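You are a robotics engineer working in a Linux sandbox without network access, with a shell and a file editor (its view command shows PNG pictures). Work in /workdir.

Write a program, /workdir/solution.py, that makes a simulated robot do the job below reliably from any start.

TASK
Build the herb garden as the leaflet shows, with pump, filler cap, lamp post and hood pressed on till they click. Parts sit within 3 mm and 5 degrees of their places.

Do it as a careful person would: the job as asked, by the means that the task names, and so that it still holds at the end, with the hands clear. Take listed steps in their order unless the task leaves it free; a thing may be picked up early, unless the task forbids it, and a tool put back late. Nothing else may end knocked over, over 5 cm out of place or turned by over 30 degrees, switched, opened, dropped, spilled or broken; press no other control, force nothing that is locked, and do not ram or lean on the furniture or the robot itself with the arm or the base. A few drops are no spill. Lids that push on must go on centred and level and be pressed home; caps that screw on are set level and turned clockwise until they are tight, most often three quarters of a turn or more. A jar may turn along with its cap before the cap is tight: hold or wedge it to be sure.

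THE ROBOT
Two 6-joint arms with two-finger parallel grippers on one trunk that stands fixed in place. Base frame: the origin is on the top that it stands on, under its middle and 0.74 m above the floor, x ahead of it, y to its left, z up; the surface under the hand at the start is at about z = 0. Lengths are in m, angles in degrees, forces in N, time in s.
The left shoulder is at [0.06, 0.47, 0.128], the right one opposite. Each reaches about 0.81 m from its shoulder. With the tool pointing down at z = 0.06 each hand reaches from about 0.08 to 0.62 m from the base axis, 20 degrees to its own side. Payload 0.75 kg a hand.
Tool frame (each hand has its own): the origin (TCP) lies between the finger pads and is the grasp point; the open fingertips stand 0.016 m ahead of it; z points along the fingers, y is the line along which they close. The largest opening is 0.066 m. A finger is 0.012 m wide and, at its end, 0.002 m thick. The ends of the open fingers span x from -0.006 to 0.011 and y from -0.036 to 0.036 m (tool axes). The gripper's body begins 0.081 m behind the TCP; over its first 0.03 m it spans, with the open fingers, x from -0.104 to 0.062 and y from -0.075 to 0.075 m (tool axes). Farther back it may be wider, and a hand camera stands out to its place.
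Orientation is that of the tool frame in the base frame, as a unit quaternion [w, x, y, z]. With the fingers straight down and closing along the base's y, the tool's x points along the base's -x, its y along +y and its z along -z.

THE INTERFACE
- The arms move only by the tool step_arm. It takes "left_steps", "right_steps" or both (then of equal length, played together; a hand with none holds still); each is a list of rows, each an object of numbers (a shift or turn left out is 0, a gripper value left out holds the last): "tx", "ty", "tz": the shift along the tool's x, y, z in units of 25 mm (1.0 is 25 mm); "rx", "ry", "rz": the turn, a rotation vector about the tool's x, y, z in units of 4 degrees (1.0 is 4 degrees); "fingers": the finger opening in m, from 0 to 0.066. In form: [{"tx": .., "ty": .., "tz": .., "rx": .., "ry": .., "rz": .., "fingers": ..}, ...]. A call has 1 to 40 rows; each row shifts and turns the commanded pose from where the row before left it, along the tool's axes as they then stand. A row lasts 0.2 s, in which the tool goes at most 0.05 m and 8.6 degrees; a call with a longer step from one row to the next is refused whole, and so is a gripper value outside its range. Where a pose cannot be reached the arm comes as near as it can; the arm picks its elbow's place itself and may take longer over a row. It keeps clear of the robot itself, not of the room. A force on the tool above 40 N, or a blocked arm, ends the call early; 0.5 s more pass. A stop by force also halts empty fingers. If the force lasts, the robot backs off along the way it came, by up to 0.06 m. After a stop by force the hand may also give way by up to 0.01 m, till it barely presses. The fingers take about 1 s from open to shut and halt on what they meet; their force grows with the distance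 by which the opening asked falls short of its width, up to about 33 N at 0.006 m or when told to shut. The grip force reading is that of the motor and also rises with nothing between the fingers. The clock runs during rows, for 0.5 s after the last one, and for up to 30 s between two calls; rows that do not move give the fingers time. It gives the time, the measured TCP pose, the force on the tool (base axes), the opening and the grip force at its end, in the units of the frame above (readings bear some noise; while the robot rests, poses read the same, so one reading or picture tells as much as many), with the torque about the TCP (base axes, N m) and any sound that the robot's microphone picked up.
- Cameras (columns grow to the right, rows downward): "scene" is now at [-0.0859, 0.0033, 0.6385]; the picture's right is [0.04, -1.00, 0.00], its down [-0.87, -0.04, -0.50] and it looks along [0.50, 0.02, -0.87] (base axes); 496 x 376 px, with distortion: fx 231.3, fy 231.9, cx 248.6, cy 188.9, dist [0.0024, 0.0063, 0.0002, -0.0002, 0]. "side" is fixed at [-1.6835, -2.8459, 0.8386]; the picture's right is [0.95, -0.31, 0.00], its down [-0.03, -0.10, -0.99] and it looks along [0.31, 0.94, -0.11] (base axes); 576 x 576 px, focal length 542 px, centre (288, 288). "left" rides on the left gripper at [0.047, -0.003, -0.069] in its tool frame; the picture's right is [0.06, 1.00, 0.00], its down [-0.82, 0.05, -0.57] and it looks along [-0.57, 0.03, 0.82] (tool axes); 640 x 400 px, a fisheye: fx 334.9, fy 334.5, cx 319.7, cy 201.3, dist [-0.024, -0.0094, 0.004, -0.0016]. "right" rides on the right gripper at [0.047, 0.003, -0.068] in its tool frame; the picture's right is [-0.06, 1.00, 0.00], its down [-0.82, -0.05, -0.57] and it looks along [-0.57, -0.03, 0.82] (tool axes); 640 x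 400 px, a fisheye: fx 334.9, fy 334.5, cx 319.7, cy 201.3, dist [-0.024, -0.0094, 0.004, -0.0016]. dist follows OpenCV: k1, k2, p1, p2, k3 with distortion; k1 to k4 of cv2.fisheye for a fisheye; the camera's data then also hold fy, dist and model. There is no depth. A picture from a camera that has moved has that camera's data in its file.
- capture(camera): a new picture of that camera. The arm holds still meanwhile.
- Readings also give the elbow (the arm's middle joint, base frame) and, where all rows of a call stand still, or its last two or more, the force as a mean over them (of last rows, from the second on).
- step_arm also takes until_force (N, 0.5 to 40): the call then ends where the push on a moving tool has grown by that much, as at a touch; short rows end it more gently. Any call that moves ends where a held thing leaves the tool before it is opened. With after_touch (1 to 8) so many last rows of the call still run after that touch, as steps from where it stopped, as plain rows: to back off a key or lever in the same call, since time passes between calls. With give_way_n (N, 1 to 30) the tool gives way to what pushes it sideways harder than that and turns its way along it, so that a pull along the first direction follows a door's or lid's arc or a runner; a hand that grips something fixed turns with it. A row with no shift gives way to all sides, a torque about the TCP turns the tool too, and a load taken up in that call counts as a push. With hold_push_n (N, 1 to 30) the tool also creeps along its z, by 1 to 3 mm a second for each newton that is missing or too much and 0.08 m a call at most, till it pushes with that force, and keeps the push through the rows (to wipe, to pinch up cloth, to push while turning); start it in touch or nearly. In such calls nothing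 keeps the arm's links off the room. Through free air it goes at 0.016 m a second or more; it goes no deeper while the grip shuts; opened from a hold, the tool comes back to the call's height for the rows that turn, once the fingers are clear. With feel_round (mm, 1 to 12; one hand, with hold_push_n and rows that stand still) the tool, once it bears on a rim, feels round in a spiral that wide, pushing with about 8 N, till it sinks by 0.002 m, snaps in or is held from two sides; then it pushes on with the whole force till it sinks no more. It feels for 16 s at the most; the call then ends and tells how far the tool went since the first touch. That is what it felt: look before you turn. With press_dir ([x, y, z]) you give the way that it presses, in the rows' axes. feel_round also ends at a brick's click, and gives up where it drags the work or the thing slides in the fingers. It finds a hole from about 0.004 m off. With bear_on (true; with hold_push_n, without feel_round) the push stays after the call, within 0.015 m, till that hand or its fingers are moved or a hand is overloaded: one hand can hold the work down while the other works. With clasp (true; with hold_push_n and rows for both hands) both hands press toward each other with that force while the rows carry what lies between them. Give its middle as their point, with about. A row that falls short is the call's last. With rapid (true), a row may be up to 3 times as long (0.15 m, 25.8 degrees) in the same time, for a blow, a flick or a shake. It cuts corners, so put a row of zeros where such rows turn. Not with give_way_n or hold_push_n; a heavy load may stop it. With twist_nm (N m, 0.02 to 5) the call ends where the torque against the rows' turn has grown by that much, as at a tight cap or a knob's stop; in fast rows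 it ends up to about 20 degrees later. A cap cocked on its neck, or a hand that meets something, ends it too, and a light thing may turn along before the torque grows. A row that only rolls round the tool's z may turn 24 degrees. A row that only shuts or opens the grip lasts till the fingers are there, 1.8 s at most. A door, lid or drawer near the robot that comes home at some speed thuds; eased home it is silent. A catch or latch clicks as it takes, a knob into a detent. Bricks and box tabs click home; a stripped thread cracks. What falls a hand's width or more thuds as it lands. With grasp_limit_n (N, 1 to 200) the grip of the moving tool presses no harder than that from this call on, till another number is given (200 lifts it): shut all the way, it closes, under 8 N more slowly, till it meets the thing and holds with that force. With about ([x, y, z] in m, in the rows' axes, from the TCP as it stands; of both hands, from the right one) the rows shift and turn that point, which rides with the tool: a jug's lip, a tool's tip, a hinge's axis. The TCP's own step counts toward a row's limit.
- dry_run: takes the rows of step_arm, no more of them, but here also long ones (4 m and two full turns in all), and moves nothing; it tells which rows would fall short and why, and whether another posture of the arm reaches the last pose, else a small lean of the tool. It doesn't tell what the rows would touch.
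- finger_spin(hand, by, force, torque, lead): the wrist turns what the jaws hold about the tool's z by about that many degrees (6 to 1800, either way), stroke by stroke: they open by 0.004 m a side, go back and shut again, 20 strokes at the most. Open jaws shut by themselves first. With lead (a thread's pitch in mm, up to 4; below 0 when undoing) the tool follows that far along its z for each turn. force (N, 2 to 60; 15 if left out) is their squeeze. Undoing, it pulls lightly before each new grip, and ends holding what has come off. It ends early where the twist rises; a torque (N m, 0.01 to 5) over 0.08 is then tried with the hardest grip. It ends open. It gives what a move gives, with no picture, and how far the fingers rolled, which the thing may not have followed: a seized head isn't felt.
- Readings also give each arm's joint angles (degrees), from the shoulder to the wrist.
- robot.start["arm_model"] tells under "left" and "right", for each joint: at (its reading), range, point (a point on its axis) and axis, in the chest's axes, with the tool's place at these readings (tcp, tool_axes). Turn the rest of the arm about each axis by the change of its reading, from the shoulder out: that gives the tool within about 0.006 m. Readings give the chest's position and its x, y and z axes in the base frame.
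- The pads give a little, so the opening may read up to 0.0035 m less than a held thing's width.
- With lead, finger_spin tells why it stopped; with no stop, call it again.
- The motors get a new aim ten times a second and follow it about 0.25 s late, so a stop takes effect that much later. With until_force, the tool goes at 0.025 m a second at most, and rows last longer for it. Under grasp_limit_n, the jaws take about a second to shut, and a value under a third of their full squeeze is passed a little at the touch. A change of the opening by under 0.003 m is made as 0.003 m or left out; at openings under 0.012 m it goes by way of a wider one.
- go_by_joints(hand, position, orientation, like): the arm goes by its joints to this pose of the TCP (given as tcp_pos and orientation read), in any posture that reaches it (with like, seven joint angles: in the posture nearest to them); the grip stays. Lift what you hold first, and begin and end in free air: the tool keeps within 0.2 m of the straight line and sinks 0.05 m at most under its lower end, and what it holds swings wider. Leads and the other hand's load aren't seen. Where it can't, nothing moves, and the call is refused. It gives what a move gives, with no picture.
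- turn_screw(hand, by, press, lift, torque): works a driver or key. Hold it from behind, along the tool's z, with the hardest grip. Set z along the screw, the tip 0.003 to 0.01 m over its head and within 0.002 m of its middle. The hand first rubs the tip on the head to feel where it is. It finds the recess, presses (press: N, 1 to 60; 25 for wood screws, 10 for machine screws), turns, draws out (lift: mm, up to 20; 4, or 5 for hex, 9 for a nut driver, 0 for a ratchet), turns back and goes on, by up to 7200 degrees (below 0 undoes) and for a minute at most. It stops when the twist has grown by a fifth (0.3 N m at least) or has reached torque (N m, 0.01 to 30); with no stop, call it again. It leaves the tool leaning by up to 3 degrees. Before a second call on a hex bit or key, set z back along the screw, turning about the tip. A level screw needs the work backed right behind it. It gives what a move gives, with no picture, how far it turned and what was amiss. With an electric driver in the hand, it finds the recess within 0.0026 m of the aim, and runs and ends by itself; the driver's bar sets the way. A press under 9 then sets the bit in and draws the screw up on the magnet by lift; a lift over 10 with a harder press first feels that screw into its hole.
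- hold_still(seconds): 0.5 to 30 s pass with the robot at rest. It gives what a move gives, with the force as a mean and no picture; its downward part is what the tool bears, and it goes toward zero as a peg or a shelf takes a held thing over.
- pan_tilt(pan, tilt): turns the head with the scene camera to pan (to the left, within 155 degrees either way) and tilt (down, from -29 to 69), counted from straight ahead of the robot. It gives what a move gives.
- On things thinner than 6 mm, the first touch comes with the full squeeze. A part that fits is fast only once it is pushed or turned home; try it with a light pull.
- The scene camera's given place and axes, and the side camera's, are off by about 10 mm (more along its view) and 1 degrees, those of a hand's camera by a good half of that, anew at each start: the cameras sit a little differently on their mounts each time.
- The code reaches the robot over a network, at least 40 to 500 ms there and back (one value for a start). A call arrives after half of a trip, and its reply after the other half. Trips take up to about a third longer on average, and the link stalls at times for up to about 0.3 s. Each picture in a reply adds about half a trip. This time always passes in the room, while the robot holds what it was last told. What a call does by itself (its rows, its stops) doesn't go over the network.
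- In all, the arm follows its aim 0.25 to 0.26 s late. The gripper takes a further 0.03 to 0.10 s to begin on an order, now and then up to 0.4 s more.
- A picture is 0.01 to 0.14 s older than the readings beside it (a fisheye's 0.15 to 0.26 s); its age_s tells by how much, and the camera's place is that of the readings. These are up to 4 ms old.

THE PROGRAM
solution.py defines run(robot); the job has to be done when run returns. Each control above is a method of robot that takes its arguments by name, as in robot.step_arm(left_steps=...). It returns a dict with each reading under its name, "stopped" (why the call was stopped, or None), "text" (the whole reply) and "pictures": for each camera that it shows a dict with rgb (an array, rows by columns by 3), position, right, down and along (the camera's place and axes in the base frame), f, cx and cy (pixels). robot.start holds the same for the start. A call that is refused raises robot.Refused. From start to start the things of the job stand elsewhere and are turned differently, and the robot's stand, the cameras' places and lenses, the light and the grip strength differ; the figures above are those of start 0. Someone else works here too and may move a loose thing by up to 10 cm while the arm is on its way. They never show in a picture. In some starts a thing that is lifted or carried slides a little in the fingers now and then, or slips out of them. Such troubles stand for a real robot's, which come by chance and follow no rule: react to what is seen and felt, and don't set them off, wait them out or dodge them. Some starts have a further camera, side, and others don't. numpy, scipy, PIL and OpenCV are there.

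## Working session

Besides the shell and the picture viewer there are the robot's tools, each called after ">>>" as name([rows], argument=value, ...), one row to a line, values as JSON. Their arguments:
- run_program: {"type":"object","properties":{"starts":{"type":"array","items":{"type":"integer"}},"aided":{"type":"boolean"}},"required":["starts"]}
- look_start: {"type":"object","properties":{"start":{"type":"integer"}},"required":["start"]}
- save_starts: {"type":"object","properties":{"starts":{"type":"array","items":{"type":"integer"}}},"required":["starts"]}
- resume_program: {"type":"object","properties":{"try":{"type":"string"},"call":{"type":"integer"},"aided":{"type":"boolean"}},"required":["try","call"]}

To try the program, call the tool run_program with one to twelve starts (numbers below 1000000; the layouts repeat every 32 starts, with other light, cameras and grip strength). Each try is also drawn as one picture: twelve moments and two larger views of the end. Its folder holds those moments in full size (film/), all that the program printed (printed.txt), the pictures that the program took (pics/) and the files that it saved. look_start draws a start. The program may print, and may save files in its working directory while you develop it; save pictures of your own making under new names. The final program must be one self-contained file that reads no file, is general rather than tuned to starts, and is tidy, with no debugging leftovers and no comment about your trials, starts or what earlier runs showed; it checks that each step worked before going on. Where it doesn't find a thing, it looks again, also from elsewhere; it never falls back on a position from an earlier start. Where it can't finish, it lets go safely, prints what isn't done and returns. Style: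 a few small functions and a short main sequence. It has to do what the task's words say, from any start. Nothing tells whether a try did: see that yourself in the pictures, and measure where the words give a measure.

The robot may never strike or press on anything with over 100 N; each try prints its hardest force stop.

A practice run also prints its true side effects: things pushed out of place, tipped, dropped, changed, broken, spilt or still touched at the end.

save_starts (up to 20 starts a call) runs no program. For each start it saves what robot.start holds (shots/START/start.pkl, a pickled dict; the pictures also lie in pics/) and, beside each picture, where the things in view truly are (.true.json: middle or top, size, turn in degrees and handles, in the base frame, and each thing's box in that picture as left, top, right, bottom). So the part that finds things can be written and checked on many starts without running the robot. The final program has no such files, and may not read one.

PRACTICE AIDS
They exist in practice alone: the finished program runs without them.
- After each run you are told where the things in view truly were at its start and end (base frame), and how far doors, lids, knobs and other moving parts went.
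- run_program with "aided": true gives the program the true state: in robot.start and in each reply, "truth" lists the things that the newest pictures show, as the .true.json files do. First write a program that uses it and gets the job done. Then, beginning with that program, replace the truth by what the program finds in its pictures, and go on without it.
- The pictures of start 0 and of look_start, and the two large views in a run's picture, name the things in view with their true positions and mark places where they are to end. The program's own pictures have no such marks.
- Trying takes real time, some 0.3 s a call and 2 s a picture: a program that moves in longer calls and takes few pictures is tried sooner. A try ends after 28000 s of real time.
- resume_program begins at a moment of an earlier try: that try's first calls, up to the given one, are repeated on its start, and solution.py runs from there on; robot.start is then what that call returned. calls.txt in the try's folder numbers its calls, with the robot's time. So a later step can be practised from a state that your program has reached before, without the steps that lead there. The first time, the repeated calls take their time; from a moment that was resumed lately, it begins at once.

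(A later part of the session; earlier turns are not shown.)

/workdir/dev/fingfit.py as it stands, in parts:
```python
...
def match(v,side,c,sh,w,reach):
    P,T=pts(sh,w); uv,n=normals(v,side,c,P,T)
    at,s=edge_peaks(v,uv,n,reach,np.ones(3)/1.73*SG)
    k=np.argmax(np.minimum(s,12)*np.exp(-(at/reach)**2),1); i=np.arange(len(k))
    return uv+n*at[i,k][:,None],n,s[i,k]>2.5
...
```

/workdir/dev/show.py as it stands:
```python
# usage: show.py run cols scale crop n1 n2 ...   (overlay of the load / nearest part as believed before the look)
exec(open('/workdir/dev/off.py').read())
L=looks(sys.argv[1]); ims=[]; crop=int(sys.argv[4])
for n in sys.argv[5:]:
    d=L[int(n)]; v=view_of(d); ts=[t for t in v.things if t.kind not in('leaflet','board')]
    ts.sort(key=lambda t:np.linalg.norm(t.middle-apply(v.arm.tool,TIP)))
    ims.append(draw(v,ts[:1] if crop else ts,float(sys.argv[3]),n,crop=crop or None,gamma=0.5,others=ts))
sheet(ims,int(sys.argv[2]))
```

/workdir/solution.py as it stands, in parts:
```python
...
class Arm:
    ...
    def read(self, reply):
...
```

View /workdir/runs/020_start72/film.png

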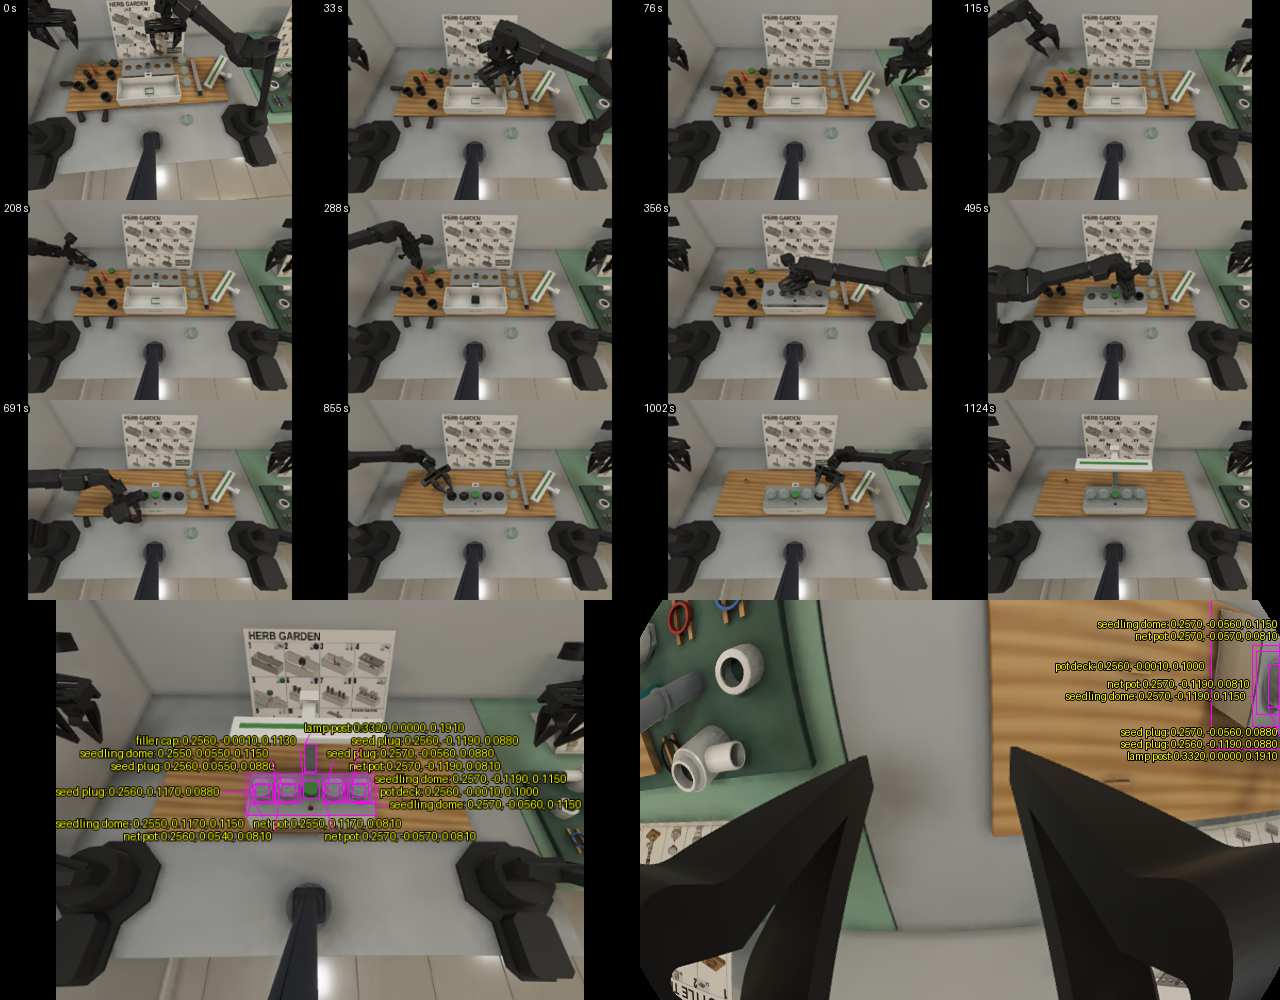

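```bash
cd /workdir; dev/seg 020_start95 551 615 XXX 120 | head -48; echo; dev/seg 020_start78 188 226 cand 150; echo; dev/seg 020_start92 317 334 cand 150;  echo; dev/seg 020_start95 310 327 cand 150
```

```text
551 see post 0.92 195 [0.28 0.44 -0.]
551 off seat post 0.52 -0.0 0.65 True
551 CHECKPOINT s16
551 ===== hood 0 drop 0.0 from [354.81 -423.24 29.15] tilt 0.77 right 2.42 leans 38.17 38.12
552 route 0.01 5
556 see hood 0.79 162 [-1.07 -1.37 2.43]
558 lower 11.05 [0.39 -0.69 10.89] [0.7 -0.8 1.9]
559 lower 0.0 [0.63 -1.23 -0.58] [0.1 -0.3 1.6]
563 gripped 25.1 26.0 [1.44 -1.09 2.49]
566 load hood 0.81 150 [-0.15 0.2 0.51 -0.22 0.14 -0.56]
566 base post 0.83 12 [0.18 0.23 -0.06 -0. 0. 0.]
569 above [0.27 0.86 20.51]
570 load hood 0.8 153 [-0.11 -0.07 0.4 -0.25 0.1 -0.05]
570 base post 0.79 19 [-0.3 -0.72 -0.02 0. -0. 0.03]
571 above [-0.06 -0.39 21.69]
572 lower 6.85 [-0.4 -0.33 8.21] [3.3 4.6 2.4]
573 lower 0.0 [-1.07 -0.53 6.87] [5.1 6.1 4.7]
575 load hood 0.78 153 [0.03 -0.02 -0.07 -0. 0.01 -0.06]
575 base post 0.78 23 [0.45 2.04 0.07 -0.01 0. -0.03]
577 above [-0.14 0.15 19.99]
578 load hood 0.82 154 [-0.05 -0.07 0.16 -0.07 0.03 0.04]
578 base post 0.8 20 [-0.53 -1.88 -0.05 0.01 0. 0.09]
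581 above [0.21 -0.39 20.96]
582 lower 6.48 [-0.75 -0.23 7.32] [2.1 3. -0.2]
583 lower 0.0 [-1.02 -0.49 6.84] [4.3 5. 4.2]
585 load hood 0.82 154 [0.02 -0.01 0.01 -0. -0.01 -0.02]
585 base post 0.91 23 [0.3 1.62 0.07 -0.01 0.01 0.09]
588 above [-0.5 1.72 21.9]
589 load hood 0.81 153 [0.02 0.05 -0.14 0.13 -0.01 0.01]
589 base post 0.95 20 [0.11 0.72 0.16 -0.01 0.01 0.17]
591 above [-0.12 -0.38 19.56]
592 lower 5.78 [0.51 -0.98 9.13] [3.6 5.1 2.2]
593 lower 0.0 [-0.12 -2.23 8.1] [4.6 3.3 5.]
595 load hood 0.8 150 [0.05 0. -0.14 0.12 -0.04 0.05]
595 base post 0.54 24 [-0.18 0.91 -0.04 -0.01 -0.01 -0.17]
598 above [-2.02 -1.2 26.19]
599 load hood 0.81 150 [-0. -0.02 0.09 -0.08 0.03 -0.04]
599 base post 0.62 21 [0.32 -1.25 -0.01 0.01 0.01 0.07]
604 above [-0.28 0.34 22.16]
605 lower 9.44 [1.07 -0.8 9.18] [3.6 3.8 2.5]
606 lower 4.72 [-1.31 -0.29 6.71] [0.3 0.5 -2.4]
607 lower 0.0 [-0.62 -0.43 0.42] [3.4 4.7 1.9]
608 lower 0.0 [-1.36 -0.46 3.14] [2.7 4.5 3.8]
609 press 6.0 [-0.97 -0.01 0.59] [-0.5 0. 9.1] 0
610 press 12.0 [0.04 0.02 0.28] [1.4 1.2 18.1] 0
611 >> step_arm {} heard: snap
611 press 18.0 [0.28 -0.27 -1.09] [1.4 1.6 20.9] 1
615 see hood 0.76 161 [-1.01 -0.92 1.]

188 see cap 0.88 113 [0.3 0.02 0.45]
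188 off seat cap 0.3 0.45 3.49 True
188 CHECKPOINT s3
188 ===== pot -118 drop 0.0 from [287.65 203.92 40.85] tilt 1.02 left 3.51 leans 23.19 23.87
191 see pot 0.59 112 [-0.22 -0.5 -3.37]
193 lower 11.4 [-0.11 -0.71 11.92] [1. 0.6 1.9]
194 lower 0.0 [-0.02 -0.6 0.08] [0. -0.2 2.2]
195 gripped 45.1 47.0 [-0.61 -1.15 -1.3]
198 load pot 0.77 110 [1.1 0.4 -3.34 -2.25 -6.8 -9.64]
198 base deck 0.81 58 [0.59 -0.21 0.41 -0.03 -0.01 -0.13]
198 TROUBLE out of reach
200 load pot 0.73 110 [0.14 -0.04 -0.38 -0.12 -0.26 -0.39]
202 load pot 0.84 110 [0.21 0.01 -0.36 -0.17 0.08 0.25]
204 lower 9.57 [0.54 0.25 10.29] [0.6 0.1 0.9]
205 lower 0.0 [0.29 1.05 1.24] [0.3 -0.6 1.7]
209 see pot 0.86 102 [0.01 1.47 -1.06]
209 ===== pot -118 drop 0.0 from [217.27 225.49 41.19] tilt 1.09 left 3.3 leans 23.17 23.9
211 see pot 0.07 111 [0.53 2.59 -0.62]
211 TROUBLE the pot is not where it was
224 garden deck 0.82 125 [0.36 0.02 -0.37 0.01 -0.01 0.29]
224 stock pot [217.27 225.49 41.19] 5 0.02 535 [0.37 -1.55 -2.23]
224 stock pot [197.45 354.98 41.4] 3 0.73 423 [1.6 0.2 1.]
224 stock plug [341.46 297.52 45.15] 3 0.82 349 [-0.21 -0.39 0.7]
224 look_for pot 6 []
224 ===== pot -118 drop 0.0 from [314.07 212.12 41.53] tilt 1.58 left 3.26 leans 22.73 23.9

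317 see pot 0.8 80 [1.38 1.19 -0.19]
317 off seat pot 1.82 -0.19 1.7 False
317 CHECKPOINT s7
317 ===== plug -118 drop 0.0 from [478.28 268.65 45.37] tilt 1.08 left 4.55 leans 23.17 23.9
320 see plug 0.03 116 [-0.98 0.3 -0.02]
320 TROUBLE the plug is not where it was
333 garden deck 0.83 177 [0.78 1.99 -0.55 0.03 -0.05 -0.02]
333 stock plug [478.28 268.65 45.37] 5 0.06 513 [1.94 -0.14 -4.71]
333 stock plug [361.38 317.14 45.09] 2 0.78 232 [-0.08 1.09 0.85]
333 stock plug [352.57 368.49 45.56] 4 0.74 446 [0.21 0.52 1.34]
333 look_for plug 6 []
333 ===== plug -118 drop 0.0 from [361.3 318.23 45.94] tilt 1.4 left 4.59 leans 25.39 23.9

311 see pot 1.0 48 [0.22 -1.02 0.73]
311 off seat pot 1.05 0.73 0.2 False
311 CHECKPOINT s6
311 ===== pot 118 drop 0.0 from [288.15 470.05 17.75] tilt 76.63 left 4.99 leans 13.64 62.88
313 see pot 0.41 137 [-0.58 1.54 4.21]
313 TROUBLE the pot is not where it was
326 garden deck 0.0 0 [0. -0. -0. 0. -0. -0.]
326 stock pot [288.15 470.05 17.75] 5 0.68 689 [-0.83 -1.68 2.63]
326 stock plug [376.47 480.87 12.26] 5 0.69 502 [-0.46 0.79 1.76]
326 look_for pot 6 []
326 ===== pot 118 drop 0.0 from [287.32 468.37 20.38] tilt 76.28 left 4.98 leans 13.49 62.88
```

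```bash
cd /workdir; python dev/show.py 020_start95 2 1.5 0 570 599; cat tmp/p1 tmp/p2 | cut -c1-250
```

```text
(no output)
```

View /workdir/tmp/a.png

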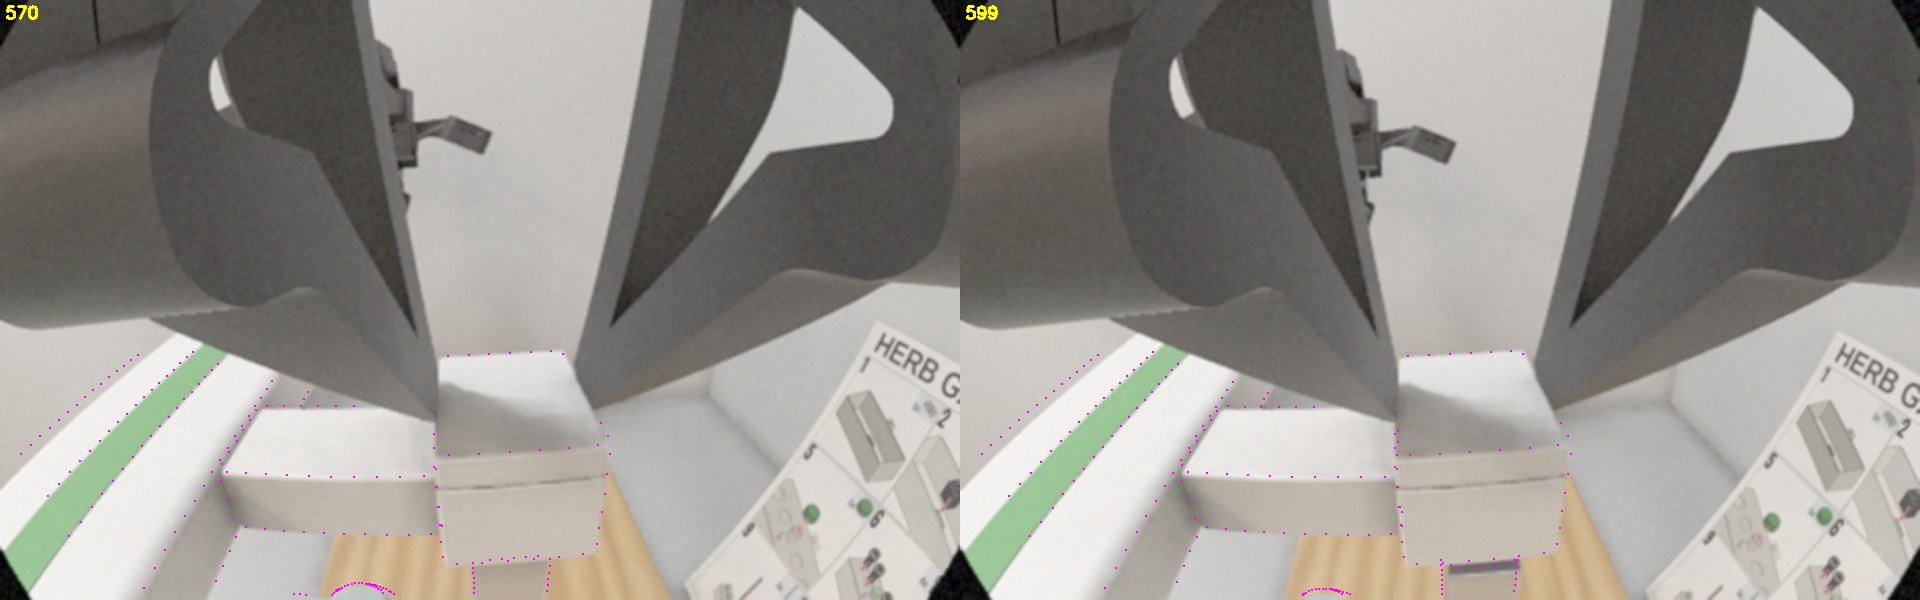

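```bash
cd /workdir; sleep 500; cat tmp/p1 tmp/p2 | sort -n | sed 's/ r12\/[0-9]*//g' | cut -c1-250
```

```text
0 [] 62s rest-pump(90>90) rest-pump(90>0) rest-pot(180>78) pot cost 5.2 plug cost 5.1 plug cost 4.1 rest-plug(86>0)
1 [] 49s rest-pump(90>90) rest-pump(90>0)
2 [] 49s rest-pump(90>90) rest-pump(90>0)
3 [] 48s rest-pump(90>90) rest-pump(90>0) pot cost 5.0
4 [] 43s rest-pump(90>90) rest-pump(90>0)
5 [] 53s rest-pump(90>0) rest-pot(180>78) pot cost 4.6
6 [] 36s rest-pump(90>0) rest-pot(180>78) pot cost 4.6
7 [] 54s rest-pump(90>90) rest-pump(90>0) rest-pot(79>78) pot cost 4.7 plug cost 4.6 rest-plug(86>87)
8 [] 53s rest-pump(90>90) rest-pump(90>0) plug cost 5.2 rest-plug(86>0) rest-dome(126>90) post cost 4.2
9 [] 36s rest-pump(90>0)
10 [] 35s rest-pump(90>0)
11 [] 39s rest-pump(90>0) rest-pot(79>0) rest-hood(0>0)
12 [] 51s rest-pump(90>90) rest-pump(90>0)
13 [] 43s rest-pump(90>90) rest-pump(90>0) plug cost 4.1
14 [] 45s rest-pump(90>0) pot cost 5.4
15 [] 46s rest-pump(90>0)
16 [] 48s rest-pump(90>90) rest-pump(90>0) plug cost 5.3 rest-hood(0>0)
17 [] 60s rest-pump(90>90) rest-pump(90>0) rest-pot(77>78) pot cost 4.0 rest-pot(180>78) pot cost 4.0 plug cost 4.2 rest-hood(0>0)
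18 [] 50s rest-pump(90>90) rest-pump(90>0)
19 [] 41s rest-pump(90>0) pot cost 5.8 plug cost 4.4
20 [] 44s rest-pump(90>0) cap cost 4.7 pot cost 5.4
21 [] 37s pot cost 5.3
```

```bash
cd /workdir; cat > dev/final.py <<'E'
# builds the tidy solution.py from src/
import glob,re,ast,builtins
src=''.join(open(f).read() for f in sorted(glob.glob('/workdir/src/[a-z]_*.py')))
lines=[l for l in src.split('\n') if not re.match(r'\s*(if [^:]*: )?(note|review)\(',l)]
out='\n'.join(lines); tree=ast.parse(out)
names={n.id for n in ast.walk(tree) if isinstance(n,ast.Name) and isinstance(n.ctx,ast.Load)}
attrs={n.attr for n in ast.walk(tree) if isinstance(n,ast.Attribute) and isinstance(n.ctx,ast.Load)}
defs={n.id for n in ast.walk(tree) if isinstance(n,ast.Name) and not isinstance(n.ctx,ast.Load)}|{n.name for n in ast.walk(tree) if isinstance(n,(ast.FunctionDef,ast.ClassDef,ast.ExceptHandler))}|{n.arg for n in ast.walk(tree) if isinstance(n,ast.arg)}|{(a.asname or a.name) for n in ast.walk(tree) if isinstance(n,(ast.Import,ast.ImportFrom)) for a in n.names}
print('undefined',names-defs-set(dir(builtins))); print('unused',defs-names-attrs-{'_','run','__init__'})
print('long',[(i+1,len(l)) for i,l in enumerate(lines) if len(l)>130])
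open('/workdir/tmp/final.py','w').write(out); print(len(lines),'lines')
E
python dev/final.py; sleep 200; cat tmp/p1 tmp/p2 | sort -n | sed 's/ r12\/[0-9]*//g' | cut -c1-250 | tail -n +23
```

```text
undefined set()
unused {None}
long [(841, 132), (975, 131), (1159, 133), (1264, 132), (1693, 133)]
1842 lines
22 [] 38s rest-pump(90>0)
23 [] 36s rest-pump(90>0) rest-pot(180>78) pot cost 4.5
24 [] 43s rest-pump(90>90) rest-pump(90>0)
25 [] 50s rest-pump(90>90) rest-pump(90>0)
26 [] 50s rest-pump(90>90) rest-pump(90>0) rest-pot(180>78) pot cost 4.6
27 [] 48s rest-pump(90>0)
28 [] 41s rest-pump(126>90) rest-pump(90>0) rest-cap(180>90) rest-pot(180>78) pot cost 4.7 rest-hood(0>0)
29 [] 46s rest-pump(90>90) rest-pump(90>0) rest-pot(180>78) pot cost 5.0 rest-hood(0>0)
30 [] 48s rest-pump(90>90) rest-pump(90>0)
31 [] 36s rest-pump(90>90) rest-pump(90>0) pot cost 7.1 pot cost 4.9
```

```bash
cd /workdir && ls dev src && wc -l src/*
```

```text
dev:
aid.py
ba.py
ba2.py
build.sh
c1.py
c2.py
cov.py
crops.py
e1.py
e2.py
e3.py
ed.py
f1.py
f2.py
f3.py
f4.py
final.py
fingfit.py
h1.py
h2.py
h3.py
head.py
k1.py
k2.py
kin0.py
lg
lib0.py
lib1.py
m1.py
m10.py
m11.py
m2.py
m3.py
m4.py
m5.py
m6.py
m7.py
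m8.py
m9.py
mk
mod0.py
mont.py
off.py
p1.py
p2.py
p3.py
p4.py
p5.py
p6.py
p7.py
p8.py
q1.py
q2.py
r.py
seg
show.py
sim.py
t1.py
t2.py
t3.py
t4.py
u1.py
u2.py
u3.py
u4.py
u5.py
u6.py
u7.py
u8.py
u9.py
v1.py
v2.py
v3.py
v4.py
va
vis0.py
w1.py
w2.py
w3.py
w4.py
w5.py
w6.py
w7.py
w8.py
x1.py
x2.py
x3.py
x4.py
x5.py
x6.py

src:
a_geom.py
b_kin.py
c_view.py
d_parts.py
e_arm.py
f_plan.py
g_find.py
h_job.py
i_work.py
j_main.py
   66 src/a_geom.py
   54 src/b_kin.py
  272 src/c_view.py
   76 src/d_parts.py
  221 src/e_arm.py
  290 src/f_plan.py
  330 src/g_find.py
  197 src/h_job.py
  260 src/i_work.py
   92 src/j_main.py
 1858 total
```

```bash
cd /workdir && cat dev/mk && cat dev/final.py
```

```text
#!/bin/bash
# mk            -> fresh logged build;  mk RUN i -> resume after seat i
cd /workdir; if [ -n "$1" ]; then echo "def run(robot): resumed(robot,'$1',$2)" > dev/r.py; grep "CHECKPOINT s$2\$" runs/$1/log.txt; else : > dev/r.py; fi
dev/build.sh dev/head.py dev/aid.py dev/x5.py dev/r.py
# builds the tidy solution.py from src/
import glob,re,ast,builtins
src=''.join(open(f).read() for f in sorted(glob.glob('/workdir/src/[a-z]_*.py')))
lines=[l for l in src.split('\n') if not re.match(r'\s*(if [^:]*: )?(note|review)\(',l)]
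out='\n'.join(lines); tree=ast.parse(out)
names={n.id for n in ast.walk(tree) if isinstance(n,ast.Name) and isinstance(n.ctx,ast.Load)}
attrs={n.attr for n in ast.walk(tree) if isinstance(n,ast.Attribute) and isinstance(n.ctx,ast.Load)}
defs={n.id for n in ast.walk(tree) if isinstance(n,ast.Name) and not isinstance(n.ctx,ast.Load)}|{n.name for n in ast.walk(tree) if isinstance(n,(ast.FunctionDef,ast.ClassDef,ast.ExceptHandler))}|{n.arg for n in ast.walk(tree) if isinstance(n,ast.arg)}|{(a.asname or a.name) for n in ast.walk(tree) if isinstance(n,(ast.Import,ast.ImportFrom)) for a in n.names}
print('undefined',names-defs-set(dir(builtins))); print('unused',defs-names-attrs-{'_','run','__init__'})
print('long',[(i+1,len(l)) for i,l in enumerate(lines) if len(l)>130])
open('/workdir/tmp/final.py','w').write(out); print(len(lines),'lines')
```

```bash
cd /workdir && dev/mk && cat dev/head.py dev/aid.py dev/x5.py && free -m && df -h . | tail -1
```

```text
1958 solution.py


import pickle, time, os, traceback
np.set_printoptions(precision=2, suppress=True, linewidth=220)
def mm(T): return step_of(T)*[1000,1000,1000,57.3,57.3,57.3]
class Logged:
    def __init__(s, robot):
        s._r=robot; s.start=robot.start; s.Refused=robot.Refused; s.n=0; s.cap=950; s.last=robot.start; s.truth=robot.start.get('truth')
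    def __getattr__(s, name):
        f=getattr(s._r,name)
        def call(**kw):
            if s.n>=s.cap: raise RuntimeError('call cap')
            r=f(**kw); s.n+=1
            if r.get('truth'): s.truth=r['truth']
            if name!='capture':
                s.last=r; extra=r['text'].split('head pan, tilt:')[-1].split('\n',1)[1:]
                extra=[l for l in (extra[0].split('\n') if extra else []) if not l.startswith(('hardest press','stops so far'))]
                if extra: log('   >>',name,{k:v for k,v in kw.items() if 'steps' not in k},' | '.join(extra))
            return r
        return call
ROBOT=None
def log(*a):
    with open('log.txt','a') as f: print('%4d %6.1f'%(ROBOT.n,ROBOT.last['t']),*a,file=f)
_look=Arm.capture
def _logged_look(self):
    v=_look(self); v.n=ROBOT.n
    with open('views.pkl','ab') as f: pickle.dump(dict(n=ROBOT.n,side=self.side,q=self.q,errors=self.errors,width=self.width,truth=ROBOT.truth,load=self.load and self.load.kind,held=self.held,things=[(t.kind,t.pose) for t in BENCH.things if t.kind in SHAPES] if BENCH else []),f)
    return v
Arm.capture=_logged_look
BENCH=None
class _P(pickle.Pickler):
    def persistent_id(s,o):
        if o is ROBOT: return 'robot'
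        if isinstance(o,type) and o.__name__ in globals() and globals()[o.__name__] is o and o.__module__==Arm.__module__: return ('c',o.__name__)
        if isinstance(o,Shape):
            for k,v in SHAPES.items():
                if v is o: return ('s',k)
class _U(pickle.Unpickler):
    def persistent_load(s,p): return ROBOT if p=='robot' else globals()[p[1]] if p[0]=='c' else SHAPES[p[1]]
def checkpoint(name,*extra):
    with open('ck_%s.pkl'%name,'wb') as f: _P(f).dump((ROBOT.n,BENCH,extra))
    log('CHECKPOINT',name)
def restore(path):
    global BENCH
    ROBOT.n,BENCH,extra=_U(open(path,'rb')).load(); return (BENCH,)+extra
def truth_of(name): return [t for t in ROBOT.truth if t['name']==name]
def note(*a): log(*[round(float(x),2) if isinstance(x,(float,np.floating)) else (x[:60] if isinstance(x,str) else x) for x in a])
KINDS={'level float':'float','pot deck':'deck','net pot':'pot','seed plug':'plug','seedling dome':'dome','water pump':'pump','filler cap':'cap','lamp post':'post','lamp hood':'hood'}
HALF={'float':44,'deck':17,'pot':25.5,'plug':29,'dome':20,'pump':23,'cap':7,'post':125,'hood':11}
def true_pose(t):
    k=KINDS[t['name']]
    T=pose(t['centre'])@turn(Z,t['yaw'])@turn(X,t['tilt'])
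    if k in('pump','deck'): T=T@turn(Z,90)
    return k,T@shift(z=-HALF[k]/1000)
def aided_bench(robot):
    global ROBOT,BENCH
    ROBOT=Logged(robot); BENCH=b=Bench(ROBOT)
    f=truth_of('level float')[0]['centre']
    b.tank=b.add('tank',shift(f[0]-0.1553,f[1]-0.300,BOARD_TOP))
    b.board=b.add('board',b.tank.pose@shift(0.0902,-0.0053,-BOARD_TOP)); b.add('leaflet',shift(0.52,b.tank.pose[1,3],0))
    for t in ROBOT.truth: b.add(*true_pose(t))
    b.add('post',shift(0.2195,b.tank.pose[1,3]-0.275,0.028)@turn(Y,90))
    return b
def say_truth(part,label=''):
    c=[(np.linalg.norm(np.array(t['centre'])-part.middle),t) for t in ROBOT.truth if KINDS.get(t['name'])==part.kind]
    if c:
        t=min(c,key=lambda x:x[0])[1]; log('   truth',label,part.kind,'rel tank',(np.array(t['centre'])-BENCH.tank.pose[:3,3])*1000,'foot',(t['foot_top_z'][0]-BOARD_TOP)*1000,'yaw',t['yaw'],'tilt',t['tilt'],'belief-truth',(apply(part.pose,[0,0,HALF[part.kind]/1000])-t['centre'])*1000)
def miss(arm,T): return (apply(arm.tool,TIP)-apply(T,TIP))*1000
def review(b,seat):
    for p in b.loose(seat.kind):
        o=off_seat(b,seat,p)
        if o[0]<0.03: note('off seat',p.kind,o[0]*1000,o[1]*1000,o[2],p.clicked)
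def say_parts(b):
    for p in b.loose(): log('   part',p.kind,p.middle*1000,'tilt %.0f'%angle(p.pose[:3,2],Z),'yaw %.0f'%heading(p.pose[:3,0]))
    log('MISSING',b.missing())
_next_step=next_step
def next_step(b,seat):
    _next_step(b,seat)
    if seat not in open_seats(b): checkpoint('s%d'%SEATS.index(seat))
def go(b):
    try:
        build(b); log('GAVE UP '+open_seats(b)[0].kind if open_seats(b) else 'DONE')
    except Exception: log(traceback.format_exc())
    ROBOT.cap+=60
    try: stand_back(b)
    except Exception: log(traceback.format_exc())
    log('cpu %.0f'%time.process_time())
def fresh(robot):
    global ROBOT,BENCH
    ROBOT=Logged(robot); BENCH=b=Bench(ROBOT)
    try: b.survey()
    except Exception: return log(traceback.format_exc())
    say_parts(b); checkpoint('s-1'); go(b)
def resumed(robot,run,i):
    global ROBOT,BENCH
    ROBOT=Logged(robot); b,=restore('/workdir/runs/%s/ck_s%d.pkl'%(run,i))
    for a in b.arms: a.read(robot.start)
    ROBOT.cap=ROBOT.n+45*(17-i)+60
    go(b)
run=fresh
               total        used        free      shared  buff/cache   available
Mem:            3984         302        3750          13         112        3682
Swap:              0           0           0
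/dev/vda        252G  3.5G   78G   5% /
```

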